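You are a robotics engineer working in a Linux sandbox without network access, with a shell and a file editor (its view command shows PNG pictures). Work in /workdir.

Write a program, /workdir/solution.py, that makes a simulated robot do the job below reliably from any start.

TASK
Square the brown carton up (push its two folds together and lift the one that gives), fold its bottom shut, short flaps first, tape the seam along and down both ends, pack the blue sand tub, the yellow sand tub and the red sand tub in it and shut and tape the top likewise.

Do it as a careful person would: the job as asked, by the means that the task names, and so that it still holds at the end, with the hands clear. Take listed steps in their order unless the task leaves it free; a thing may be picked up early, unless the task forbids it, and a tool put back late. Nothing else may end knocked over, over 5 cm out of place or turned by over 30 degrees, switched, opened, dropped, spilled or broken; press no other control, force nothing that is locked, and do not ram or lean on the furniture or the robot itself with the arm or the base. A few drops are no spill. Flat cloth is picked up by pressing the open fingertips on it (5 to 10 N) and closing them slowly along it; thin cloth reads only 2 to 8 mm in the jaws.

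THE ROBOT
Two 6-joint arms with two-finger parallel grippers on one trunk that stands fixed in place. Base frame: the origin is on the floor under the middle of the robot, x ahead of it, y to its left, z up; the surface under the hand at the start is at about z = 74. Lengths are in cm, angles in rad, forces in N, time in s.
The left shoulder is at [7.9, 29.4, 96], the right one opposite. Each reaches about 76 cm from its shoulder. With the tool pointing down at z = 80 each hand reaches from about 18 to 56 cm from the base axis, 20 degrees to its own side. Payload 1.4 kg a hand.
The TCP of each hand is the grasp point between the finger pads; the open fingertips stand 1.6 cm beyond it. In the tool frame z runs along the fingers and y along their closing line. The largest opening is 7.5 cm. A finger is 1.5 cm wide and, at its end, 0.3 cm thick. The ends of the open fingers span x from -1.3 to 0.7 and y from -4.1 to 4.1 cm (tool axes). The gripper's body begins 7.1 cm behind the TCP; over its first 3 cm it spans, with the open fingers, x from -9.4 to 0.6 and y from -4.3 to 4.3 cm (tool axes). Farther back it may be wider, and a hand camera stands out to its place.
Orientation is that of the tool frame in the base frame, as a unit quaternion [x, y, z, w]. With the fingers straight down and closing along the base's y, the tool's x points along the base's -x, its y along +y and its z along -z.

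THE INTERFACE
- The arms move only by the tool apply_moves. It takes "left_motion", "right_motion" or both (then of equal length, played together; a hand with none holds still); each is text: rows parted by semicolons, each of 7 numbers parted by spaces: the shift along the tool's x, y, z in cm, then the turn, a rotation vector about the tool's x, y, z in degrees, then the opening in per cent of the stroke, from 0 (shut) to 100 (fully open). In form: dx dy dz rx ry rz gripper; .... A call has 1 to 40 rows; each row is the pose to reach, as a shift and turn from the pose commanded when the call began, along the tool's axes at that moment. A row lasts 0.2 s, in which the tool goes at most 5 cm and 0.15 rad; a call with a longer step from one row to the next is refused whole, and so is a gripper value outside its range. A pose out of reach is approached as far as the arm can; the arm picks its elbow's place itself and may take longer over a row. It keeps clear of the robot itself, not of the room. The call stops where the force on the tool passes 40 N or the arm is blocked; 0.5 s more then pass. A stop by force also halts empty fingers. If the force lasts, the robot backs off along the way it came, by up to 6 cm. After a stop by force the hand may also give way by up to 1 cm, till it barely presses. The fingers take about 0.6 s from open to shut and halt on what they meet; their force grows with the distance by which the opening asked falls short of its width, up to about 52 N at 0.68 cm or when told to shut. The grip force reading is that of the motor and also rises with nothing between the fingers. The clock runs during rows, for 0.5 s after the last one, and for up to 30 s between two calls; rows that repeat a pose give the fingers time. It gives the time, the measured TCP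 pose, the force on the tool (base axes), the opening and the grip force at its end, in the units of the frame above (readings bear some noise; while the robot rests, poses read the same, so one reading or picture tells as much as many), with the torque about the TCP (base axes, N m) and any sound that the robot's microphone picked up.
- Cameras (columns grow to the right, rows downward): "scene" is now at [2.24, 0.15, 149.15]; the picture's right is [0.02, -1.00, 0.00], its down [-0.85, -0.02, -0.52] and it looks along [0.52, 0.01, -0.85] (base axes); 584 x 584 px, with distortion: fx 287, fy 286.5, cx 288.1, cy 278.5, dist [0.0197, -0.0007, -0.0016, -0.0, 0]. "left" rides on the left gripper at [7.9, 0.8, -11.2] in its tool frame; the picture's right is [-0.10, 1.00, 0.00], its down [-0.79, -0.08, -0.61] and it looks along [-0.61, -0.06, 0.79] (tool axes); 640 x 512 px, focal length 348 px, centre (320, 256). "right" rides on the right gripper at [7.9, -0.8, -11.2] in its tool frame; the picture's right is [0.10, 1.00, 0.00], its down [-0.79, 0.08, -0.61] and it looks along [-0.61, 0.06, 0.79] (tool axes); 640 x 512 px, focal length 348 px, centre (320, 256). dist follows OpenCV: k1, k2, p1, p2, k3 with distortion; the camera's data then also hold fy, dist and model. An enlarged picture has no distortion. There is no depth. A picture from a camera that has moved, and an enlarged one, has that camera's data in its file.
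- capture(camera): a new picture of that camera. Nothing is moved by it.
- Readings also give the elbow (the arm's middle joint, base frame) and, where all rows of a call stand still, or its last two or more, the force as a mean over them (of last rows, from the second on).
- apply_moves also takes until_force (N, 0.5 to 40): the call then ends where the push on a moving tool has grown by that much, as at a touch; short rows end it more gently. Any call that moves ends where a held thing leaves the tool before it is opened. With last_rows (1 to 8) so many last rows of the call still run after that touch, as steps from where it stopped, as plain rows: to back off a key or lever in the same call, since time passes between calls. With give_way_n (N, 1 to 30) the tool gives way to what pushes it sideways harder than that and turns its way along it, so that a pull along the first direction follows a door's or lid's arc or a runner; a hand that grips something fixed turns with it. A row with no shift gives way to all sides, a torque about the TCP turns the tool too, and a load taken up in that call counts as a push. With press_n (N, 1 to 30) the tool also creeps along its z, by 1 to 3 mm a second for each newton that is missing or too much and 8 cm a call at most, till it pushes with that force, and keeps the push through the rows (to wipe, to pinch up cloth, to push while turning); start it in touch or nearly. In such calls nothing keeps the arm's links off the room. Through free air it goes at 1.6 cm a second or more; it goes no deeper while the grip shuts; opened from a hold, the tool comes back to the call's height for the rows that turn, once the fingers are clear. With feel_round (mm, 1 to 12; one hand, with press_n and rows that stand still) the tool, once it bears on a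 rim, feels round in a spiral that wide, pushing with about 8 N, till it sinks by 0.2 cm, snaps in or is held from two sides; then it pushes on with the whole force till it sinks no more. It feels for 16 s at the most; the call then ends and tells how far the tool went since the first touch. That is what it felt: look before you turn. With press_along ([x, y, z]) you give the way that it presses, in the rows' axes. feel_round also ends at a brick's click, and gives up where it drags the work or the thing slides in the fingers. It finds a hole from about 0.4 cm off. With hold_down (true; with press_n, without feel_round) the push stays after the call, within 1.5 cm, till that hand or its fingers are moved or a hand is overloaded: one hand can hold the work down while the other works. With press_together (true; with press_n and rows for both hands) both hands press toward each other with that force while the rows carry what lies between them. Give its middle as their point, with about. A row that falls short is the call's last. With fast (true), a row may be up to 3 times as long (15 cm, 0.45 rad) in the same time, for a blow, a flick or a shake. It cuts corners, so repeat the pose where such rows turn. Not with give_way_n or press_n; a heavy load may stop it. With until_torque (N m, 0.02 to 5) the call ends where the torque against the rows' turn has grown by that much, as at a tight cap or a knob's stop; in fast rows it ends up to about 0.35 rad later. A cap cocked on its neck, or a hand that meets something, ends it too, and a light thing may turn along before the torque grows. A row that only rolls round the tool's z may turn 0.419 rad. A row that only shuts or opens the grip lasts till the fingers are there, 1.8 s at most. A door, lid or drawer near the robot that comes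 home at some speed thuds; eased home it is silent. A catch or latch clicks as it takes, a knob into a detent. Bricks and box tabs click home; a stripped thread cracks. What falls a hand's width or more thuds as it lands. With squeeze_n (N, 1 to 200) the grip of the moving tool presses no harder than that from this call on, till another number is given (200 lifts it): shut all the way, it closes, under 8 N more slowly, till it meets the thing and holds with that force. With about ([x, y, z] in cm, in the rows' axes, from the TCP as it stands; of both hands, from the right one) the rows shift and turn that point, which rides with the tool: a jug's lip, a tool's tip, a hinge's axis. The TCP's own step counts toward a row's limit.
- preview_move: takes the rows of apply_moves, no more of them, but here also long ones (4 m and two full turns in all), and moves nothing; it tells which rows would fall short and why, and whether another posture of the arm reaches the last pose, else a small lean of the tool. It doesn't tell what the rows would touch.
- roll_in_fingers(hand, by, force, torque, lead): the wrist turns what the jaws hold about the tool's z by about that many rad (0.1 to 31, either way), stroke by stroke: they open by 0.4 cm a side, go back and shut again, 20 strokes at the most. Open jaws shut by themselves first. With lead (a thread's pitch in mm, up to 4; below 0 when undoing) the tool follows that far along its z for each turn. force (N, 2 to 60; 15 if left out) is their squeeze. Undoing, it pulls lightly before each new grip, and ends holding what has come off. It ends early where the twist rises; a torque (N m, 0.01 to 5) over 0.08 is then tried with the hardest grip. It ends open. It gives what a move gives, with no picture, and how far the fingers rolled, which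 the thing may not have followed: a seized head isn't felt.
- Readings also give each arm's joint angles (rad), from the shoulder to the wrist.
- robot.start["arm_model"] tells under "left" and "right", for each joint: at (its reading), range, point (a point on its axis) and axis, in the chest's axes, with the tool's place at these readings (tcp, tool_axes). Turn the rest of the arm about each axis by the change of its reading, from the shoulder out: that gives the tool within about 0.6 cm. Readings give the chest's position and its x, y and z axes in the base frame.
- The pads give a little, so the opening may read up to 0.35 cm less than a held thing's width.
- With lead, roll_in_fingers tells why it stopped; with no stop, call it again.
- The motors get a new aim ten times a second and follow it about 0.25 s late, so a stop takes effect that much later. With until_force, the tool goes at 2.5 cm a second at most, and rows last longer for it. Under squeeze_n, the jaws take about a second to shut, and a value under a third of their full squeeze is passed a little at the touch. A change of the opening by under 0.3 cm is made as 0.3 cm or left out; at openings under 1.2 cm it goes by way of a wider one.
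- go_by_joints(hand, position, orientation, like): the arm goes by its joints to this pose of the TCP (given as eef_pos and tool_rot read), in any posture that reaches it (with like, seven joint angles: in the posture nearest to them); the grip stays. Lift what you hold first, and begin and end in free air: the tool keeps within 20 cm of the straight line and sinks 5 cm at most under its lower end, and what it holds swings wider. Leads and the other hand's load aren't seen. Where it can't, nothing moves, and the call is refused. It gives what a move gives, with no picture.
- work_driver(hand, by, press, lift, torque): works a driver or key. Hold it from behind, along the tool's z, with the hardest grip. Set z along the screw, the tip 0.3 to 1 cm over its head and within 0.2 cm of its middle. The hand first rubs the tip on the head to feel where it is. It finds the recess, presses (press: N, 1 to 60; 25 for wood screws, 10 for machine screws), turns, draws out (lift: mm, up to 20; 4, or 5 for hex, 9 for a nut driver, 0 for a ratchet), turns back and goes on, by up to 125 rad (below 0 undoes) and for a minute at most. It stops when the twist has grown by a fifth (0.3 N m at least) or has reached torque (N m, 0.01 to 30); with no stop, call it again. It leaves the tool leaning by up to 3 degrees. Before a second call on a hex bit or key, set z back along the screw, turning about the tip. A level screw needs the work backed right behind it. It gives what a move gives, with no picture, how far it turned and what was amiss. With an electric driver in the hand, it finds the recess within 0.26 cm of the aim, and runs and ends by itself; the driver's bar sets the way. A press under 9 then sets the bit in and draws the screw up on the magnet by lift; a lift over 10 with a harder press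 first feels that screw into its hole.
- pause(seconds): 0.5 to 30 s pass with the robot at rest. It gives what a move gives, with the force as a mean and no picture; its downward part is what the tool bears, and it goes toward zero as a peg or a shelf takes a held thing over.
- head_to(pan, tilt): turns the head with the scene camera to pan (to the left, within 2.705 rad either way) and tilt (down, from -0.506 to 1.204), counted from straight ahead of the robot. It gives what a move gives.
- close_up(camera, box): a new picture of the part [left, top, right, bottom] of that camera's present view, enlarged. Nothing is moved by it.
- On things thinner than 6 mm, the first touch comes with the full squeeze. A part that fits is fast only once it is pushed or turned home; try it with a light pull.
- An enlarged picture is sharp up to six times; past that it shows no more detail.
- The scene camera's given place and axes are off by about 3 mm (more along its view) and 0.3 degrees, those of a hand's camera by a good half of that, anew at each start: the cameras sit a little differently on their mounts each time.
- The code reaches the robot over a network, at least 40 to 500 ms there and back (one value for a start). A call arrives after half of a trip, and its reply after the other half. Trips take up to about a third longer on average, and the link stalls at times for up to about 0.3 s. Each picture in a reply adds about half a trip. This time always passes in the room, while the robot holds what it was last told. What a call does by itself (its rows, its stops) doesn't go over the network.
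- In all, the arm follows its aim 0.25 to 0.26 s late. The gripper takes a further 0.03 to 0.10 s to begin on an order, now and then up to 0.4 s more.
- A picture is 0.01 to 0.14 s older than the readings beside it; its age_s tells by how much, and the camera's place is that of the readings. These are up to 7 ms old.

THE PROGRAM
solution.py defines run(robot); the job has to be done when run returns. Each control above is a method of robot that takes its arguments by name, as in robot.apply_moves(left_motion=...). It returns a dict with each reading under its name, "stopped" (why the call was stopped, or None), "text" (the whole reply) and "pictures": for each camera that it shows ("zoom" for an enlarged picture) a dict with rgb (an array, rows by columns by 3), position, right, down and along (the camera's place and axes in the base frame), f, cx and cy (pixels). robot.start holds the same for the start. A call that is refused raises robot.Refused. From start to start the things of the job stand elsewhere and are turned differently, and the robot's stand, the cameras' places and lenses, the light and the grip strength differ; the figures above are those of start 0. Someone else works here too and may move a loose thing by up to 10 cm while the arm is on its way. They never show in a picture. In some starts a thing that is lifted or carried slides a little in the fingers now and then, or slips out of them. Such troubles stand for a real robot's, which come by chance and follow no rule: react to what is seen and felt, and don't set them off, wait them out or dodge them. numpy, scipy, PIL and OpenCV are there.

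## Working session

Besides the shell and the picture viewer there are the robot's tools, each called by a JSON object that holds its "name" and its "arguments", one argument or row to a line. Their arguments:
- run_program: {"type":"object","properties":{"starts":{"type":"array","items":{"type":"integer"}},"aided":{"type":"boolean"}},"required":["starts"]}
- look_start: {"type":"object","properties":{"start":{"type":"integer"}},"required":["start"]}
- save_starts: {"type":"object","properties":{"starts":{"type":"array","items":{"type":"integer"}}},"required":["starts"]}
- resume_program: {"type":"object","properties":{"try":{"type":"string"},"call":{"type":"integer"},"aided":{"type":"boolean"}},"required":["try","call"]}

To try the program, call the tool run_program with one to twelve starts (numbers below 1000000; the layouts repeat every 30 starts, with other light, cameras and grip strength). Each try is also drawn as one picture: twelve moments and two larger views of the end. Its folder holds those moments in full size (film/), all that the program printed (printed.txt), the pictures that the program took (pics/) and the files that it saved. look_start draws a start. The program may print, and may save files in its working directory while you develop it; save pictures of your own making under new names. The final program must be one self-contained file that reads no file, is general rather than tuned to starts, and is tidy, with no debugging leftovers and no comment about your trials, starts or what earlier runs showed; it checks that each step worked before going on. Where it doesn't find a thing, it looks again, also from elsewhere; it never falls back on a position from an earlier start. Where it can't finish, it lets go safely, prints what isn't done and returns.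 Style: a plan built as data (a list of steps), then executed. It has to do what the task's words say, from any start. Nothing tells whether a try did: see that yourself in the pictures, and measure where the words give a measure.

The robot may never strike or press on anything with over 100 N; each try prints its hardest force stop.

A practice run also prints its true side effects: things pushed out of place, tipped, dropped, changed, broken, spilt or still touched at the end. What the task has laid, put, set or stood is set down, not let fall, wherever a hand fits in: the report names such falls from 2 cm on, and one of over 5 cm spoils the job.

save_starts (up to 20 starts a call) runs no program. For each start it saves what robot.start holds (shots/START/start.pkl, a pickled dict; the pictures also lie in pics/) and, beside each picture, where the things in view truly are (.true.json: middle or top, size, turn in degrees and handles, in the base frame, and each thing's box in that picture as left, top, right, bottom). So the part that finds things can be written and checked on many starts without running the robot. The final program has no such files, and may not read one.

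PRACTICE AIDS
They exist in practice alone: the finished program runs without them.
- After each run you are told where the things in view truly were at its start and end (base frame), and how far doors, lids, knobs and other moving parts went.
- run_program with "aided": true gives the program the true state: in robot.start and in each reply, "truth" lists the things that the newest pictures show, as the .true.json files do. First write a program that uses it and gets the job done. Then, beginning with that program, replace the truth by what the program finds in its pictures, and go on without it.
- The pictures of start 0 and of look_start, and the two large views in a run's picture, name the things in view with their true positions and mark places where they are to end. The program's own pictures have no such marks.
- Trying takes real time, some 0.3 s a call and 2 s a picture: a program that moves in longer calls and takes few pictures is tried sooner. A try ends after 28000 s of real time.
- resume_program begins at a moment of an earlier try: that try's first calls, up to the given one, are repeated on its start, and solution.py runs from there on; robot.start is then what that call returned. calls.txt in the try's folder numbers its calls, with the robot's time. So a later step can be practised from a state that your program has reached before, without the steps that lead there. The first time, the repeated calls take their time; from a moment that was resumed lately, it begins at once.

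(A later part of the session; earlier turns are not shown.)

View /workdir/tmp/m.png

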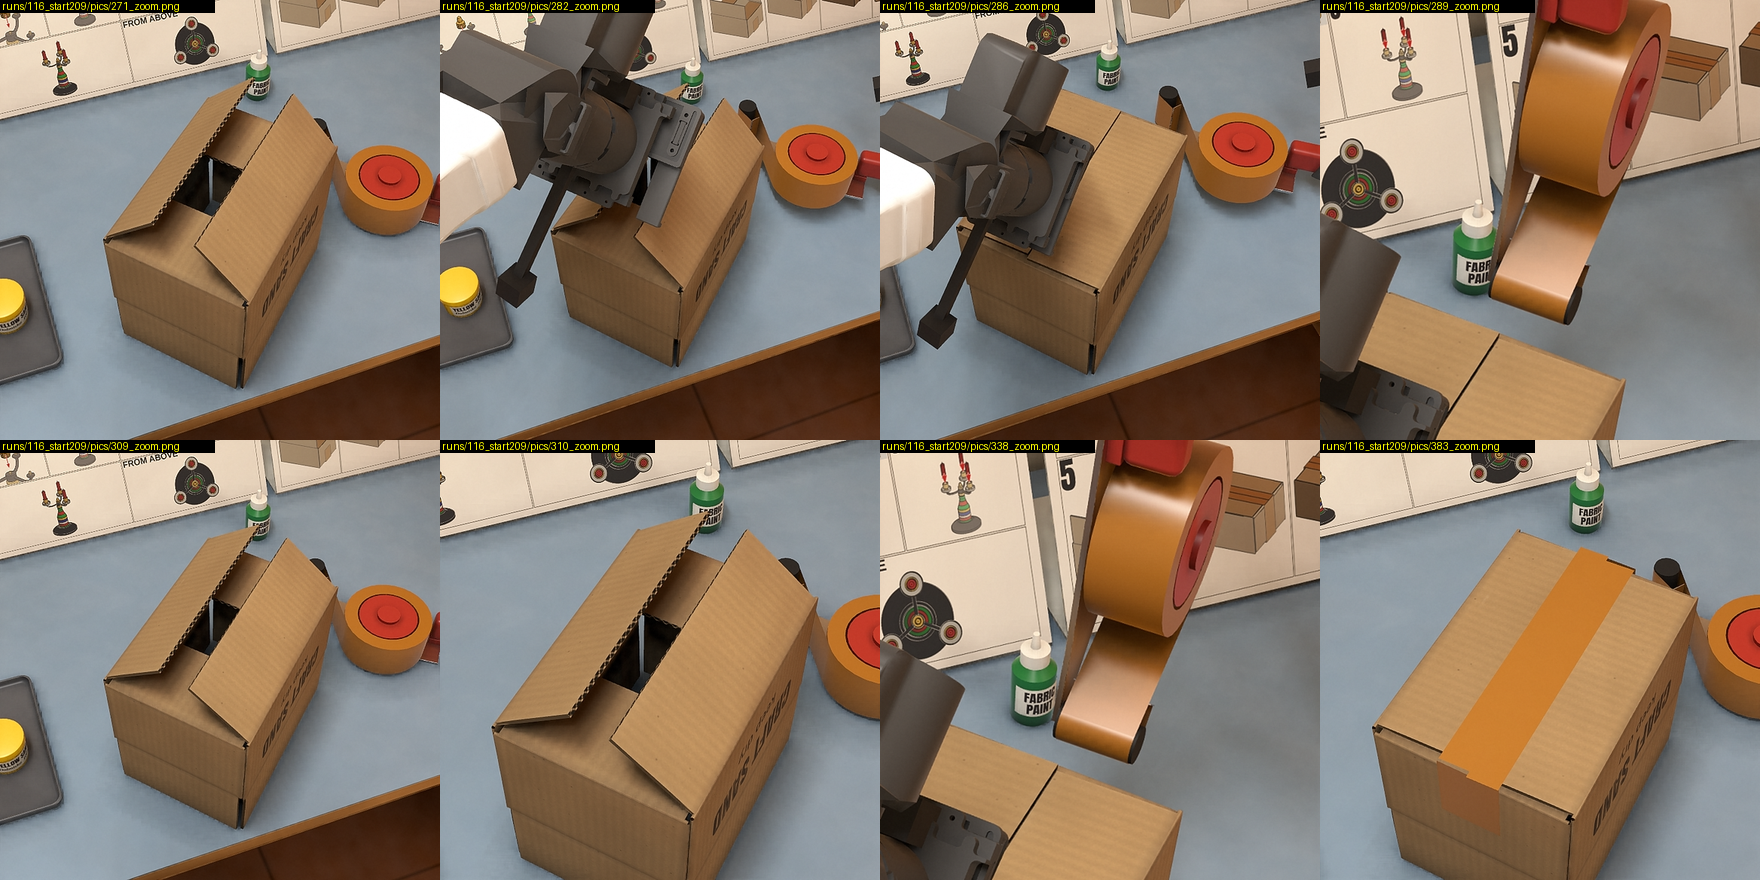

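{"name": "run_program", "arguments": {
  "starts": [180,182,183,184,185,187,188,189,190,192]
}}

```text
start 180: the program ran to its end; ended at 1502 s after 659 calls; force stops 0; side effects: none; picture: runs/117_start180/film.png
truly, at the start (base frame, cm): brown carton middle [41.3, -13.9, 74.2], turned -98.0 degrees; blue sand tub middle [46.5, 21.0, 76.5], turned -107.0 degrees; brown carton inside top [36.9, -13.3, 81.8], turned -98.0 degrees; yellow sand tub middle [49.6, 11.7, 76.5], turned -69.0 degrees; red sand tub middle [55.6, 19.5, 76.5], turned -100.0 degrees; brown carton left bottom flap middle [33.4, -9.3, 74.8], turned to 0.0 degrees (shut 90.0, open 0.0); brown carton front bottom flap middle [32.5, -12.7, 74.2], turned to 0.0 degrees (shut 90.0, open 0.0); order tray middle [50.7, 16.4, 74.6], turned -88.0 degrees; brown carton left wall middle [41.8, -10.5, 74.8], turned to 2.0 degrees (shut 90.0, open 0.0); brown carton back bottom flap middle [30.5, -27.6, 75.1], turned to 0.0 degrees (shut 90.0, open 0.0); brown carton back wall middle [39.3, -28.8, 75.1], turned to 178.0 degrees (shut 90.0, open 0.0); brown carton left top flap middle [50.2, -11.6, 74.8], turned to 0.0 degrees (shut 90.0, open 0.0); brown carton front top flap middle [50.1, -15.1, 74.2], turned to 0.0 degrees (shut 90.0, open 0.0); folded yellow t-shirt middle [46.8, 40.8, 77.1], turned -89.0 degrees; folded yellow t-shirt middle [47.9, 40.1, 75.0], turned -91.0 degrees; brown carton back top flap middle [48.1, -30.0, 75.1], turned to 0.0 degrees (shut 90.0, open 0.0)
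truly, at the end (base frame, cm): red sand tub middle [51.4, -27.3, 76.8], turned 179.0 degrees; folded yellow t-shirt middle [46.8, 40.8, 77.1], turned -89.0 degrees; folded yellow t-shirt middle [47.9, 40.1, 75.0], turned -91.0 degrees; brown carton back wall middle [41.7, -26.9, 79.2], turned to 91.1 degrees (shut 90.0, open 0.0); brown carton back top flap middle [44.6, -24.4, 84.3], turned to 90.2 degrees (shut 90.0, open 0.0); red tape gun middle [51.4, -51.6, 76.9], turned -8.0 degrees; tea towel middle [47.9, -68.9, 75.8], its own corners [[36.3, -69.6, 74.1], [45.6, -73.7, 74.1], [61.1, -71.3, 74.1], [47.4, -71.5, 80.2]], 20% lying open; brown carton right top flap middle [52.2, -27.5, 83.9], turned to 89.9 degrees (shut 90.0, open 0.0); brown carton back bottom flap middle [44.6, -24.4, 74.2], turned to 90.0 degrees (shut 90.0, open 0.0); brown carton left top flap middle [42.7, -16.2, 83.9], turned to 89.9 degrees (shut 90.0, open 0.0); brown carton right wall middle [54.7, -30.4, 79.2], turned to 88.9 degrees (shut 90.0, open 0.0); order tray middle [50.7, 16.4, 74.6], turned -88.0 degrees
truly, parts that move: brown carton left bottom flap turns from 90 (shut) to 0 (open) degrees: 0 at the start, 0 to 146.1 on the way, 89.7 at the end; brown carton front bottom flap turns from 90 (shut) to 0 (open) degrees: 0 at the start, -34.9 to 90.3 on the way, 89.9 at the end; brown carton left wall turns from 90 (shut) to 0 (open) degrees: 2 at the start, 2 to 135 on the way, 88.9 at the end; brown carton back bottom flap turns from 90 (shut) to 0 (open) degrees: 0 at the start, -20.6 to 90.3 on the way, 90 at the end; brown carton back wall turns from 90 (shut) to 0 (open) degrees: 178 at the start, 45 to 178 on the way, 91.1 at the end; brown carton left top flap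 turns from 90 (shut) to 0 (open) degrees: 0 at the start, 0 to 124.7 on the way, 89.9 at the end; brown carton front top flap turns from 90 (shut) to 0 (open) degrees: 0 at the start, -22.8 to 90.3 on the way, 90.2 at the end; brown carton back top flap turns from 90 (shut) to 0 (open) degrees: 0 at the start, -34 to 90.3 on the way, 90.2 at the end
Trouble with "pack the blue tub": a move was stopped: stopped in row 6 (right hand): the held thing left the tool; the commanded pose is now the measured one.
Trouble with "pack the blue tub": a move was stopped: stopped in row 4 (right hand): the held thing left the tool; the commanded pose is now the measured one.
The carton is packed and taped.

start 182: the program ran to its end; ended at 1406 s after 618 calls; force stops 0; side effects: none; picture: runs/117_start182/film.png
truly, at the start (base frame, cm): brown carton middle [51.5, -18.0, 74.2], turned -82.0 degrees; blue sand tub middle [49.7, 15.9, 76.5], turned -125.0 degrees; brown carton inside top [47.1, -18.6, 81.8], turned -82.0 degrees; yellow sand tub middle [49.7, 6.1, 76.5], turned -88.0 degrees; red sand tub middle [57.8, 11.7, 76.5], turned -119.0 degrees; brown carton left bottom flap middle [42.6, -15.7, 74.8], turned to 0.0 degrees (shut 90.0, open 0.0); brown carton front bottom flap middle [42.7, -19.2, 74.2], turned to 0.0 degrees (shut 90.0, open 0.0); brown carton back bottom flap middle [44.7, -34.1, 75.1], turned to 0.0 degrees (shut 90.0, open 0.0); brown carton left wall middle [51.0, -14.6, 74.8], turned to 2.0 degrees (shut 90.0, open 0.0); brown carton back wall middle [53.5, -32.9, 75.1], turned to 178.0 degrees (shut 90.0, open 0.0); folded yellow t-shirt middle [56.8, 35.8, 77.1], turned -89.0 degrees; brown carton left top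 flap middle [59.4, -13.4, 74.8], turned to 0.0 degrees (shut 90.0, open 0.0); brown carton front top flap middle [60.3, -16.8, 74.2], turned to 0.0 degrees (shut 90.0, open 0.0); folded yellow t-shirt middle [57.9, 35.1, 75.0], turned -91.0 degrees; brown carton back top flap middle [62.3, -31.7, 75.1], turned to 0.0 degrees (shut 90.0, open 0.0); order tray middle [52.2, 10.2, 74.6], turned -107.0 degrees
truly, at the end (base frame, cm): brown carton middle [56.7, -16.9, 79.2], turned -52.0 degrees; red sand tub middle [54.2, -27.5, 76.8], turned -138.0 degrees; brown carton back wall middle [44.8, -26.6, 79.2], turned to 91.1 degrees (shut 90.0, open 0.0); brown carton back top flap middle [47.8, -24.2, 84.3], turned to 90.2 degrees (shut 90.0, open 0.0); folded yellow t-shirt middle [56.8, 35.8, 77.1], turned -89.0 degrees; folded yellow t-shirt middle [57.9, 35.1, 75.0], turned -91.0 degrees; brown carton right top flap middle [55.3, -27.6, 83.9], turned to 89.9 degrees (shut 90.0, open 0.0); brown carton back bottom flap middle [47.8, -24.2, 74.2], turned to 90.0 degrees (shut 90.0, open 0.0)
truly, parts that move: brown carton left bottom flap turns from 90 (shut) to 0 (open) degrees: 0 at the start, 0 to 143.6 on the way, 89.7 at the end; brown carton front bottom flap turns from 90 (shut) to 0 (open) degrees: 0 at the start, -35.1 to 90.3 on the way, 89.9 at the end; brown carton back bottom flap turns from 90 (shut) to 0 (open) degrees: 0 at the start, -20.2 to 90.3 on the way, 90 at the end; brown carton left wall turns from 90 (shut) to 0 (open) degrees: 2 at the start, 2 to 135 on the way, 88.9 at the end; brown carton back wall turns from 90 (shut) to 0 (open) degrees: 178 at the start, 45 to 178 on the way, 91.1 at the end; brown carton left top flap turns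 from 90 (shut) to 0 (open) degrees: 0 at the start, 0 to 126.5 on the way, 89.9 at the end; brown carton front top flap turns from 90 (shut) to 0 (open) degrees: 0 at the start, -23.7 to 90.3 on the way, 90.2 at the end; brown carton back top flap turns from 90 (shut) to 0 (open) degrees: 0 at the start, -34.2 to 90.3 on the way, 90.2 at the end
The carton is packed and taped.

start 183: the program ran to its end; ended at 1247 s after 631 calls; force stops 0; side effects: none; picture: runs/117_start183/film.png
truly, at the start (base frame, cm): brown carton middle [48.0, -17.2, 74.2], turned -98.0 degrees; blue sand tub middle [47.4, 14.1, 76.5], turned -96.0 degrees; brown carton inside top [43.6, -16.5, 81.8], turned -98.0 degrees; yellow sand tub middle [52.2, 5.6, 76.5], turned -58.0 degrees; red sand tub middle [56.6, 14.4, 76.5], turned -89.0 degrees; brown carton front bottom flap middle [39.2, -15.9, 74.2], turned to 0.0 degrees (shut 90.0, open 0.0); brown carton left bottom flap middle [40.1, -12.4, 74.8], turned to 0.0 degrees (shut 90.0, open 0.0); brown carton back bottom flap middle [37.0, -30.7, 75.1], turned to 0.0 degrees (shut 90.0, open 0.0); brown carton left wall middle [48.5, -13.7, 74.8], turned to 2.0 degrees (shut 90.0, open 0.0); brown carton back wall middle [45.8, -32.0, 75.1], turned to 178.0 degrees (shut 90.0, open 0.0); brown carton left top flap middle [56.9, -14.9, 74.8], turned to 0.0 degrees (shut 90.0, open 0.0); brown carton front top flap middle [56.8, -18.5, 74.2], turned to 0.0 degrees (shut 90.0, open 0.0); brown carton back top flap middle [54.6, -33.3, 75.1], turned to 0.0 degrees (shut 90.0, open 0.0); folded yellow t-shirt middle [51.8, 35.8, 77.1], turned -89.0 degrees; folded yellow t-shirt middle [52.9, 35.1, 75.0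], turned -91.0 degrees; order tray middle [52.3, 10.4, 74.6], turned -77.0 degrees
truly, at the end (base frame, cm): red sand tub middle [51.4, -27.9, 76.8], turned -101.0 degrees; brown carton back wall middle [41.8, -27.6, 79.2], turned to 91.2 degrees (shut 90.0, open 0.0); folded yellow t-shirt middle [51.8, 35.8, 77.1], turned -89.0 degrees; brown carton back top flap middle [44.7, -25.0, 84.3], turned to 90.2 degrees (shut 90.0, open 0.0); folded yellow t-shirt middle [52.9, 35.1, 75.0], turned -91.0 degrees; brown carton right top flap middle [52.3, -27.9, 83.9], turned to 89.9 degrees (shut 90.0, open 0.0); brown carton back bottom flap middle [44.7, -25.0, 74.2], turned to 90.0 degrees (shut 90.0, open 0.0); brown carton left top flap middle [42.7, -16.8, 83.9], turned to 89.9 degrees (shut 90.0, open 0.0); brown carton right wall middle [54.9, -30.7, 79.2], turned to 88.8 degrees (shut 90.0, open 0.0); red tape gun middle [56.6, -54.5, 76.9], turned -1.0 degrees
truly, parts that move: brown carton front bottom flap turns from 90 (shut) to 0 (open) degrees: 0 at the start, -35.3 to 90.3 on the way, 89.9 at the end; brown carton left bottom flap turns from 90 (shut) to 0 (open) degrees: 0 at the start, 0 to 146.2 on the way, 89.7 at the end; brown carton back bottom flap turns from 90 (shut) to 0 (open) degrees: 0 at the start, -20.8 to 90.3 on the way, 90 at the end; brown carton left wall turns from 90 (shut) to 0 (open) degrees: 2 at the start, 2 to 135 on the way, 88.8 at the end; brown carton back wall turns from 90 (shut) to 0 (open) degrees: 178 at the start, 45 to 178 on the way, 91.2 at the end; brown carton left top flap turns from 90 (shut) to 0 (open) degrees: 0 at the start, 0 to 124.7 on the way, 89.9 at the end; brown carton front top flap turns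 from 90 (shut) to 0 (open) degrees: 0 at the start, -21.8 to 90.3 on the way, 90.3 at the end; brown carton back top flap turns from 90 (shut) to 0 (open) degrees: 0 at the start, -34.3 to 90.3 on the way, 90.2 at the end
The carton is packed and taped.

start 184: the program ran to its end; ended at 1403 s after 630 calls; force stops 0; side effects: none; picture: runs/117_start184/film.png
truly, at the start (base frame, cm): brown carton middle [47.2, -16.1, 74.2], turned -82.0 degrees; blue sand tub middle [51.9, 14.1, 76.5], turned -112.0 degrees; brown carton inside top [42.8, -16.7, 81.8], turned -82.0 degrees; yellow sand tub middle [54.1, 4.5, 76.5], turned -75.0 degrees; red sand tub middle [60.8, 11.9, 76.5], turned -105.0 degrees; brown carton left bottom flap middle [38.3, -13.8, 74.8], turned to 0.0 degrees (shut 90.0, open 0.0); brown carton front bottom flap middle [38.4, -17.3, 74.2], turned to 0.0 degrees (shut 90.0, open 0.0); brown carton left wall middle [46.7, -12.6, 74.8], turned to 2.0 degrees (shut 90.0, open 0.0); brown carton back bottom flap middle [40.4, -32.2, 75.1], turned to 0.0 degrees (shut 90.0, open 0.0); brown carton back wall middle [49.2, -30.9, 75.1], turned to 178.0 degrees (shut 90.0, open 0.0); brown carton left top flap middle [55.2, -11.5, 74.8], turned to 0.0 degrees (shut 90.0, open 0.0); brown carton front top flap middle [56.0, -14.9, 74.2], turned to 0.0 degrees (shut 90.0, open 0.0); brown carton back top flap middle [58.0, -29.7, 75.1], turned to 0.0 degrees (shut 90.0, open 0.0); folded yellow t-shirt middle [51.8, 35.8, 77.1], turned -89.0 degrees; folded yellow t-shirt middle [52.9, 35.1, 75.0], turned -91.0 degrees; order tray middle [55.6, 9.1, 74.6], turned -93.0 degrees
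truly, at the end (base frame, cm): red sand tub middle [51.1, -27.3, 76.8], turned -146.0 degrees; brown carton back wall middle [41.5, -26.9, 79.2], turned to 91.1 degrees (shut 90.0, open 0.0); folded yellow t-shirt middle [51.8, 35.8, 77.1], turned -89.0 degrees; brown carton back top flap middle [44.4, -24.4, 84.3], turned to 90.2 degrees (shut 90.0, open 0.0); folded yellow t-shirt middle [52.9, 35.1, 75.0], turned -91.0 degrees; brown carton right top flap middle [52.0, -27.5, 83.9], turned to 89.9 degrees (shut 90.0, open 0.0); brown carton back bottom flap middle [44.4, -24.4, 74.2], turned to 90.0 degrees (shut 90.0, open 0.0); brown carton left top flap middle [42.6, -16.2, 83.9], turned to 89.9 degrees (shut 90.0, open 0.0); brown carton right wall middle [54.5, -30.4, 79.2], turned to 88.9 degrees (shut 90.0, open 0.0)
truly, parts that move: brown carton left bottom flap turns from 90 (shut) to 0 (open) degrees: 0 at the start, 0 to 145.8 on the way, 89.7 at the end; brown carton front bottom flap turns from 90 (shut) to 0 (open) degrees: 0 at the start, -34.9 to 90.3 on the way, 90 at the end; brown carton left wall turns from 90 (shut) to 0 (open) degrees: 2 at the start, 2 to 135 on the way, 88.9 at the end; brown carton back bottom flap turns from 90 (shut) to 0 (open) degrees: 0 at the start, -20.5 to 90.3 on the way, 90 at the end; brown carton back wall turns from 90 (shut) to 0 (open) degrees: 178 at the start, 45 to 178 on the way, 91.1 at the end; brown carton left top flap turns from 90 (shut) to 0 (open) degrees: 0 at the start, 0 to 122.1 on the way, 89.9 at the end; brown carton front top flap turns from 90 (shut) to 0 (open) degrees: 0 at the start, -22.1 to 90.3 on the way, 90.2 at the end; brown carton back top flap turns from 90 (shut) to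 0 (open) degrees: 0 at the start, -34.2 to 90.3 on the way, 90.2 at the end
The carton is packed and taped.

start 185: the program ran to its end; ended at 1255 s after 617 calls; force stops 0; side effects: none; picture: runs/117_start185/film.png
truly, at the start (base frame, cm): brown carton middle [42.8, -6.4, 74.2], turned -90.0 degrees; blue sand tub middle [47.8, 23.9, 76.5], turned -122.0 degrees; brown carton inside top [38.3, -6.4, 81.8], turned -90.0 degrees; yellow sand tub middle [48.4, 14.1, 76.5], turned -85.0 degrees; red sand tub middle [56.2, 20.2, 76.5], turned -116.0 degrees; brown carton front bottom flap middle [33.9, -6.4, 74.2], turned to 0.0 degrees (shut 90.0, open 0.0); brown carton left bottom flap middle [34.3, -2.9, 74.8], turned to 0.0 degrees (shut 90.0, open 0.0); brown carton back bottom flap middle [34.0, -21.4, 75.1], turned to 0.0 degrees (shut 90.0, open 0.0); brown carton left wall middle [42.8, -2.9, 74.8], turned to 2.0 degrees (shut 90.0, open 0.0); brown carton back wall middle [42.9, -21.4, 75.1], turned to 178.0 degrees (shut 90.0, open 0.0); brown carton front top flap middle [51.7, -6.3, 74.2], turned to 0.0 degrees (shut 90.0, open 0.0); brown carton left top flap middle [51.3, -2.8, 74.8], turned to 0.0 degrees (shut 90.0, open 0.0); brown carton back top flap middle [51.7, -21.3, 75.1], turned to 0.0 degrees (shut 90.0, open 0.0); order tray middle [50.6, 18.4, 74.6], turned -104.0 degrees; folded yellow t-shirt middle [46.8, 45.8, 77.1], turned -89.0 degrees; folded yellow t-shirt middle [47.9, 45.1, 75.0], turned -91.0 degrees
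truly, at the end (base frame, cm): brown carton middle [53.2, -8.2, 79.2], turned -50.0 degrees; red sand tub middle [51.3, -18.7, 76.8], turned 175.0 degrees; folded yellow t-shirt middle [46.8, 45.8, 77.1], turned -89.0 degrees; folded yellow t-shirt middle [47.9, 45.1, 75.0], turned -91.0 degrees; tea towel middle [47.7, -63.9, 76.1], its own corners [[36.5, -64.5, 74.1], [45.6, -68.7, 74.1], [60.5, -66.2, 74.1], [46.2, -66.6, 79.9]], 20% lying open; brown carton back wall middle [41.6, -18.3, 79.2], turned to 91.2 degrees (shut 90.0, open 0.0); order tray middle [50.6, 18.4, 74.6], turned -104.0 degrees; brown carton back top flap middle [44.5, -15.8, 84.3], turned to 90.1 degrees (shut 90.0, open 0.0)
truly, parts that move: brown carton front bottom flap turns from 90 (shut) to 0 (open) degrees: 0 at the start, -34.8 to 90.2 on the way, 89.9 at the end; brown carton left bottom flap turns from 90 (shut) to 0 (open) degrees: 0 at the start, 0 to 144.1 on the way, 89.7 at the end; brown carton back bottom flap turns from 90 (shut) to 0 (open) degrees: 0 at the start, -19.4 to 90.3 on the way, 89.9 at the end; brown carton left wall turns from 90 (shut) to 0 (open) degrees: 2 at the start, 2 to 135 on the way, 88.8 at the end; brown carton back wall turns from 90 (shut) to 0 (open) degrees: 178 at the start, 45 to 178 on the way, 91.2 at the end; brown carton front top flap turns from 90 (shut) to 0 (open) degrees: 0 at the start, -22.5 to 90.3 on the way, 90.2 at the end; brown carton left top flap turns from 90 (shut) to 0 (open) degrees: 0 at the start, 0 to 124.6 on the way, 89.9 at the end; brown carton back top flap turns from 90 (shut) to 0 (open) degrees: 0 at the start, -33.7 to 90.3 on the way, 90.1 at the end
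The carton is packed and taped.

start 187: the program ran to its end; ended at 1222 s after 617 calls; force stops 0; side effects: none; picture: runs/117_start187/film.png
truly, at the start (base frame, cm): blue sand tub middle [48.8, 14.2, 76.5], turned -99.0 degrees; brown carton inside top [38.5, -17.4, 81.8], turned -100.0 degrees; yellow sand tub middle [53.1, 5.4, 76.5], turned -62.0 degrees; red sand tub middle [58.0, 14.1, 76.5], turned -92.0 degrees; brown carton front bottom flap middle [34.1, -16.6, 74.2], turned to 0.0 degrees (shut 90.0, open 0.0); brown carton left bottom flap middle [35.1, -13.2, 74.8], turned to 0.0 degrees (shut 90.0, open 0.0); brown carton left wall middle [43.5, -14.7, 74.8], turned to 2.0 degrees (shut 90.0, open 0.0); brown carton back bottom flap middle [31.4, -31.3, 75.1], turned to 0.0 degrees (shut 90.0, open 0.0); brown carton back wall middle [40.2, -32.9, 75.1], turned to 178.0 degrees (shut 90.0, open 0.0); brown carton left top flap middle [51.8, -16.3, 74.8], turned to 0.0 degrees (shut 90.0, open 0.0); brown carton front top flap middle [51.6, -19.8, 74.2], turned to 0.0 degrees (shut 90.0, open 0.0); brown carton back top flap middle [48.9, -34.5, 75.1], turned to 0.0 degrees (shut 90.0, open 0.0); folded yellow t-shirt middle [46.8, 35.8, 77.1], turned -89.0 degrees; folded yellow t-shirt middle [47.9, 35.1, 75.0], turned -91.0 degrees; order tray middle [53.5, 10.3, 74.6], turned -80.0 degrees; red tape gun middle [58.1, -51.0, 76.9], turned -2.0 degrees
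truly, at the end (base frame, cm): red sand tub middle [52.1, -26.8, 76.8], turned -137.0 degrees; folded yellow t-shirt middle [46.8, 35.8, 77.1], turned -89.0 degrees; folded yellow t-shirt middle [47.9, 35.1, 75.0], turned -91.0 degrees; brown carton back wall middle [42.4, -26.5, 79.2], turned to 91.1 degrees (shut 90.0, open 0.0); brown carton back top flap middle [45.4, -24.0, 84.3], turned to 90.2 degrees (shut 90.0, open 0.0); brown carton right top flap middle [52.9, -27.1, 83.9], turned to 89.9 degrees (shut 90.0, open 0.0); brown carton back bottom flap middle [45.4, -24.0, 74.2], turned to 90.0 degrees (shut 90.0, open 0.0); tea towel middle [47.7, -73.9, 76.1], its own corners [[36.5, -74.5, 74.1], [45.6, -78.7, 74.1], [60.5, -76.2, 74.1], [46.2, -76.6, 79.9]], 20% lying open; brown carton left top flap middle [43.5, -15.8, 83.9], turned to 89.9 degrees (shut 90.0, open 0.0); brown carton right wall middle [55.4, -30.0, 79.2], turned to 88.9 degrees (shut 90.0, open 0.0); red tape gun middle [57.6, -50.7, 76.9], turned -2.0 degrees
truly, parts that move: brown carton front bottom flap turns from 90 (shut) to 0 (open) degrees: 0 at the start, -35.2 to 90.3 on the way, 90 at the end; brown carton left bottom flap turns from 90 (shut) to 0 (open) degrees: 0 at the start, 0 to 145.7 on the way, 89.7 at the end; brown carton left wall turns from 90 (shut) to 0 (open) degrees: 2 at the start, 2 to 135 on the way, 88.9 at the end; brown carton back bottom flap turns from 90 (shut) to 0 (open) degrees: 0 at the start, -19.7 to 90.3 on the way, 90 at the end; brown carton back wall turns from 90 (shut) to 0 (open) degrees: 178 at the start, 45 to 178 on the way, 91.1 at the end; brown carton left top flap turns from 90 (shut) to 0 (open) degrees: 0 at the start, 0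 to 126.5 on the way, 89.9 at the end; brown carton front top flap turns from 90 (shut) to 0 (open) degrees: 0 at the start, -21.2 to 90.3 on the way, 90.2 at the end; brown carton back top flap turns from 90 (shut) to 0 (open) degrees: 0 at the start, -34.4 to 90.3 on the way, 90.2 at the end
The carton is packed and taped.

start 188: the program ran to its end; ended at 1457 s after 614 calls; force stops 0; side effects: none; picture: runs/117_start188/film.png
truly, at the start (base frame, cm): blue sand tub middle [51.2, 20.7, 76.5], turned -102.0 degrees; brown carton inside top [48.2, -12.2, 81.8], turned -88.0 degrees; yellow sand tub middle [55.1, 11.7, 76.5], turned -65.0 degrees; red sand tub middle [60.4, 20.0, 76.5], turned -95.0 degrees; brown carton left bottom flap middle [44.0, -8.9, 74.8], turned to 0.0 degrees (shut 90.0, open 0.0); brown carton front bottom flap middle [43.8, -12.4, 74.2], turned to 0.0 degrees (shut 90.0, open 0.0); brown carton back bottom flap middle [44.4, -27.4, 75.1], turned to 0.0 degrees (shut 90.0, open 0.0); brown carton left wall middle [52.5, -8.5, 74.8], turned to 2.0 degrees (shut 90.0, open 0.0); brown carton right bottom flap middle [44.9, -30.9, 74.4], turned to -0.0 degrees (shut 90.0, open 0.0); order tray middle [55.7, 16.5, 74.6], turned -83.0 degrees; brown carton back wall middle [53.2, -27.0, 75.1], turned to 178.0 degrees (shut 90.0, open 0.0); brown carton left top flap middle [61.0, -8.2, 74.8], turned to 0.0 degrees (shut 90.0, open 0.0); brown carton front top flap middle [61.5, -11.7, 74.2], turned to 0.0 degrees (shut 90.0, open 0.0); folded yellow t-shirt middle [56.8, 40.8, 77.1], turned -89.0 degrees; folded yellow t-shirt middle [57.9, 40.1, 75.0], turned -91.0 degrees
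truly, at the end (base frame, cm): brown carton middle [56.2, -17.2, 79.2], turned -51.0 degrees; red sand tub middle [53.7, -27.8, 76.8], turned -171.0 degrees; brown carton back wall middle [44.4, -27.1, 79.2], turned to 91.2 degrees (shut 90.0, open 0.0); brown carton back top flap middle [47.4, -24.7, 84.3], turned to 90.2 degrees (shut 90.0, open 0.0); folded yellow t-shirt middle [56.8, 40.8, 77.1], turned -89.0 degrees; folded yellow t-shirt middle [57.9, 40.1, 75.0], turned -91.0 degrees; brown carton right top flap middle [54.9, -28.0, 83.9], turned to 89.9 degrees (shut 90.0, open 0.0); brown carton back bottom flap middle [47.4, -24.7, 74.2], turned to 90.0 degrees (shut 90.0, open 0.0); brown carton left top flap middle [45.7, -16.4, 83.9], turned to 89.9 degrees (shut 90.0, open 0.0)
truly, parts that move: brown carton left bottom flap turns from 90 (shut) to 0 (open) degrees: 0 at the start, 0 to 144.9 on the way, 89.7 at the end; brown carton front bottom flap turns from 90 (shut) to 0 (open) degrees: 0 at the start, -34.8 to 90.3 on the way, 89.9 at the end; brown carton back bottom flap turns from 90 (shut) to 0 (open) degrees: 0 at the start, -19.7 to 90.3 on the way, 90 at the end; brown carton left wall turns from 90 (shut) to 0 (open) degrees: 2 at the start, 2 to 135 on the way, 88.8 at the end; brown carton right bottom flap turns from 90 (shut) to 0 (open) degrees: -0 at the start, -0 to 150.4 on the way, 89.7 at the end; brown carton back wall turns from 90 (shut) to 0 (open) degrees: 178 at the start, 45 to 178 on the way, 91.2 at the end; brown carton left top flap turns from 90 (shut) to 0 (open) degrees: 0 at the start, 0 to 125.5 on the way, 89.9 at the end; brown carton front top flap turns from 90 (shut) to 0 (open) degrees: 0 at the start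, -23.4 to 90.3 on the way, 90.2 at the end
The carton is packed and taped.

start 189: the program ran to its end; ended at 1227 s after 615 calls; force stops 0; side effects: none; picture: runs/117_start189/film.png
truly, at the start (base frame, cm): brown carton middle [46.4, -23.1, 74.2], turned -98.0 degrees; blue sand tub middle [49.4, 8.3, 76.5], turned -108.0 degrees; brown carton inside top [42.0, -22.4, 81.8], turned -98.0 degrees; yellow sand tub middle [52.3, -1.1, 76.5], turned -70.0 degrees; red sand tub middle [58.4, 6.8, 76.5], turned -101.0 degrees; brown carton left bottom flap middle [38.5, -18.3, 74.8], turned to 0.0 degrees (shut 90.0, open 0.0); brown carton front bottom flap middle [37.6, -21.8, 74.2], turned to 0.0 degrees (shut 90.0, open 0.0); brown carton left wall middle [46.9, -19.6, 74.8], turned to 2.0 degrees (shut 90.0, open 0.0); brown carton back bottom flap middle [35.4, -36.6, 75.1], turned to 0.0 degrees (shut 90.0, open 0.0); folded yellow t-shirt middle [51.8, 30.8, 77.1], turned -89.0 degrees; brown carton left top flap middle [55.3, -20.8, 74.8], turned to 0.0 degrees (shut 90.0, open 0.0); brown carton back wall middle [44.2, -37.9, 75.1], turned to 178.0 degrees (shut 90.0, open 0.0); brown carton front top flap middle [55.2, -24.4, 74.2], turned to 0.0 degrees (shut 90.0, open 0.0); folded yellow t-shirt middle [52.9, 30.1, 75.0], turned -91.0 degrees; brown carton back top flap middle [53.0, -39.2, 75.1], turned to 0.0 degrees (shut 90.0, open 0.0); order tray middle [53.5, 3.7, 74.6], turned -89.0 degrees
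truly, at the end (base frame, cm): brown carton middle [53.1, -16.8, 79.2], turned -50.0 degrees; red sand tub middle [51.0, -27.3, 76.8], turned -123.0 degrees; brown carton back wall middle [41.5, -26.9, 79.2], turned to 91.2 degrees (shut 90.0, open 0.0); brown carton back top flap middle [44.4, -24.5, 84.3], turned to 90.2 degrees (shut 90.0, open 0.0); folded yellow t-shirt middle [51.8, 30.8, 77.1], turned -89.0 degrees; folded yellow t-shirt middle [52.9, 30.1, 75.0], turned -91.0 degrees; brown carton right top flap middle [52.0, -27.6, 83.9], turned to 89.9 degrees (shut 90.0, open 0.0); brown carton back bottom flap middle [44.4, -24.5, 74.2], turned to 90.0 degrees (shut 90.0, open 0.0); brown carton left top flap middle [42.6, -16.2, 83.9], turned to 89.9 degrees (shut 90.0, open 0.0); brown carton right wall middle [54.5, -30.4, 79.2], turned to 88.8 degrees (shut 90.0, open 0.0)
truly, parts that move: brown carton left bottom flap turns from 90 (shut) to 0 (open) degrees: 0 at the start, 0 to 146 on the way, 89.7 at the end; brown carton front bottom flap turns from 90 (shut) to 0 (open) degrees: 0 at the start, -34.9 to 90.3 on the way, 89.9 at the end; brown carton left wall turns from 90 (shut) to 0 (open) degrees: 2 at the start, 2 to 135 on the way, 88.8 at the end; brown carton back bottom flap turns from 90 (shut) to 0 (open) degrees: 0 at the start, -19.8 to 90.3 on the way, 90 at the end; brown carton left top flap turns from 90 (shut) to 0 (open) degrees: 0 at the start, 0 to 127.6 on the way, 89.9 at the end; brown carton back wall turns from 90 (shut) to 0 (open) degrees: 178 at the start, 45 to 178 on the way, 91.2 at the end; brown carton front top flap turns from 90 (shut) to 0 (open) degrees: 0 at the start, -22.5 to 90.3 on the way, 90.2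 at the end; brown carton back top flap turns from 90 (shut) to 0 (open) degrees: 0 at the start, -34.1 to 90.3 on the way, 90.2 at the end
The carton is packed and taped.

start 190: the program ran to its end; ended at 1419 s after 617 calls; force stops 0; side effects: none; picture: runs/117_start190/film.png
truly, at the start (base frame, cm): blue sand tub middle [43.2, 20.3, 76.5], turned -99.0 degrees; brown carton inside top [37.0, -14.4, 81.8], turned -96.0 degrees; yellow sand tub middle [47.5, 11.5, 76.5], turned -62.0 degrees; red sand tub middle [52.3, 20.1, 76.5], turned -93.0 degrees; brown carton left bottom flap middle [33.4, -10.5, 74.8], turned to 0.0 degrees (shut 90.0, open 0.0); brown carton front bottom flap middle [32.6, -13.9, 74.2], turned to 0.0 degrees (shut 90.0, open 0.0); brown carton left wall middle [41.8, -11.4, 74.8], turned to 2.0 degrees (shut 90.0, open 0.0); brown carton back bottom flap middle [31.1, -28.9, 75.1], turned to 0.0 degrees (shut 90.0, open 0.0); folded yellow t-shirt middle [46.8, 40.8, 77.1], turned -89.0 degrees; brown carton left top flap middle [50.2, -12.2, 74.8], turned to 0.0 degrees (shut 90.0, open 0.0); brown carton back wall middle [39.9, -29.8, 75.1], turned to 178.0 degrees (shut 90.0, open 0.0); brown carton front top flap middle [50.3, -15.8, 74.2], turned to 0.0 degrees (shut 90.0, open 0.0); folded yellow t-shirt middle [47.9, 40.1, 75.0], turned -91.0 degrees; brown carton back top flap middle [48.7, -30.7, 75.1], turned to 0.0 degrees (shut 90.0, open 0.0); order tray middle [47.9, 16.3, 74.6], turned -81.0 degrees
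truly, at the end (base frame, cm): brown carton middle [53.4, -16.6, 79.2], turned -50.0 degrees; red sand tub middle [51.1, -27.2, 76.8], turned 172.0 degrees; folded yellow t-shirt middle [46.8, 40.8, 77.1], turned -89.0 degrees; folded yellow t-shirt middle [47.9, 40.1, 75.0], turned -91.0 degrees; brown carton back wall middle [41.8, -26.7, 79.2], turned to 91.1 degrees (shut 90.0, open 0.0); brown carton back top flap middle [44.7, -24.2, 84.3], turned to 90.2 degrees (shut 90.0, open 0.0); red tape gun middle [51.8, -51.3, 76.9], turned -11.0 degrees; tea towel middle [47.6, -68.8, 75.9], its own corners [[36.3, -69.6, 74.1], [45.6, -73.7, 74.1], [60.7, -71.3, 74.1], [46.2, -71.2, 79.7]], 20% lying open; brown carton right top flap middle [52.2, -27.3, 83.9], turned to 89.9 degrees (shut 90.0, open 0.0); brown carton back bottom flap middle [44.7, -24.2, 74.2], turned to 90.0 degrees (shut 90.0, open 0.0); brown carton left top flap middle [42.9, -16.0, 83.9], turned to 89.9 degrees (shut 90.0, open 0.0); order tray middle [47.9, 16.3, 74.6], turned -81.0 degrees; brown carton right wall middle [54.7, -30.2, 79.2], turned to 88.9 degrees (shut 90.0, open 0.0)
truly, parts that move: brown carton left bottom flap turns from 90 (shut) to 0 (open) degrees: 0 at the start, 0 to 146 on the way, 89.7 at the end; brown carton front bottom flap turns from 90 (shut) to 0 (open) degrees: 0 at the start, -34.4 to 90.3 on the way, 89.9 at the end; brown carton left wall turns from 90 (shut) to 0 (open) degrees: 2 at the start, 2 to 135 on the way, 88.9 at the end; brown carton back bottom flap turns from 90 (shut) to 0 (open) degrees: 0 at the start, -19.1 to 90.3 on the way, 90 at the end; brown carton left top flap turns from 90 (shut) to 0 (open) degrees: 0 at the start, 0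 to 124.8 on the way, 89.9 at the end; brown carton back wall turns from 90 (shut) to 0 (open) degrees: 178 at the start, 45 to 178 on the way, 91.1 at the end; brown carton front top flap turns from 90 (shut) to 0 (open) degrees: 0 at the start, -22.1 to 90.3 on the way, 90.2 at the end; brown carton back top flap turns from 90 (shut) to 0 (open) degrees: 0 at the start, -33.7 to 90.3 on the way, 90.2 at the end
The carton is packed and taped.

start 192: the program ran to its end; ended at 1382 s after 631 calls; force stops 0; side effects: none; picture: runs/117_start192/film.png
truly, at the start (base frame, cm): blue sand tub middle [43.3, 20.0, 76.5], turned -103.0 degrees; brown carton inside top [40.1, -14.4, 81.8], turned -103.0 degrees; yellow sand tub middle [47.0, 10.9, 76.5], turned -66.0 degrees; red sand tub middle [52.4, 19.2, 76.5], turned -97.0 degrees; brown carton front bottom flap middle [35.8, -13.4, 74.2], turned to 0.0 degrees (shut 90.0, open 0.0); brown carton left bottom flap middle [36.9, -10.1, 74.8], turned to 0.0 degrees (shut 90.0, open 0.0); brown carton back bottom flap middle [32.4, -28.0, 75.1], turned to 0.0 degrees (shut 90.0, open 0.0); brown carton left wall middle [45.2, -12.0, 74.8], turned to 2.0 degrees (shut 90.0, open 0.0); brown carton back wall middle [41.0, -30.1, 75.1], turned to 178.0 degrees (shut 90.0, open 0.0); folded yellow t-shirt middle [46.8, 40.8, 77.1], turned -89.0 degrees; brown carton front top flap middle [53.1, -17.5, 74.2], turned to 0.0 degrees (shut 90.0, open 0.0); brown carton left top flap middle [53.5, -14.0, 74.8], turned to 0.0 degrees (shut 90.0, open 0.0); folded yellow t-shirt middle [47.9, 40.1, 75.0], turned -91.0 degrees; brown carton back top flap middle [49.7, -32.1, 75.1], turned to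 0.0 degrees (shut 90.0, open 0.0); red tape gun middle [58.0, -44.7, 76.9], turned 2.0 degrees; order tray middle [47.7, 15.7, 74.6], turned -85.0 degrees
truly, at the end (base frame, cm): brown carton middle [53.0, -12.2, 79.2], turned -49.0 degrees; red sand tub middle [51.2, -22.8, 76.8], turned -151.0 degrees; folded yellow t-shirt middle [46.8, 40.8, 77.1], turned -89.0 degrees; folded yellow t-shirt middle [47.9, 40.1, 75.0], turned -91.0 degrees; brown carton back wall middle [41.6, -22.5, 79.2], turned to 91.1 degrees (shut 90.0, open 0.0); tea towel middle [47.7, -68.9, 76.1], its own corners [[36.5, -69.5, 74.1], [45.6, -73.7, 74.1], [60.5, -71.2, 74.1], [46.2, -71.6, 79.9]], 20% lying open; brown carton back top flap middle [44.5, -20.0, 84.3], turned to 90.1 degrees (shut 90.0, open 0.0); order tray middle [47.7, 15.7, 74.6], turned -85.0 degrees; brown carton right top flap middle [52.1, -22.9, 83.9], turned to 89.9 degrees (shut 90.0, open 0.0)
truly, parts that move: brown carton front bottom flap turns from 90 (shut) to 0 (open) degrees: 0 at the start, -34.8 to 90.3 on the way, 90 at the end; brown carton left bottom flap turns from 90 (shut) to 0 (open) degrees: 0 at the start, 0 to 145.6 on the way, 89.7 at the end; brown carton back bottom flap turns from 90 (shut) to 0 (open) degrees: 0 at the start, -18.3 to 90.3 on the way, 90 at the end; brown carton left wall turns from 90 (shut) to 0 (open) degrees: 2 at the start, 2 to 135 on the way, 88.9 at the end; brown carton back wall turns from 90 (shut) to 0 (open) degrees: 178 at the start, 45 to 178 on the way, 91.1 at the end; brown carton front top flap turns from 90 (shut) to 0 (open) degrees: 0 at the start, -22.3 to 90.3 on the way, 90.2 at the end; brown carton left top flap turns from 90 (shut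) to 0 (open) degrees: 0 at the start, 0 to 125.3 on the way, 89.9 at the end; brown carton back top flap turns from 90 (shut) to 0 (open) degrees: 0 at the start, -33.9 to 90.1 on the way, 90.1 at the end
Trouble with "pack the blue tub": the tub has been moved.
The carton is packed and taped.
```

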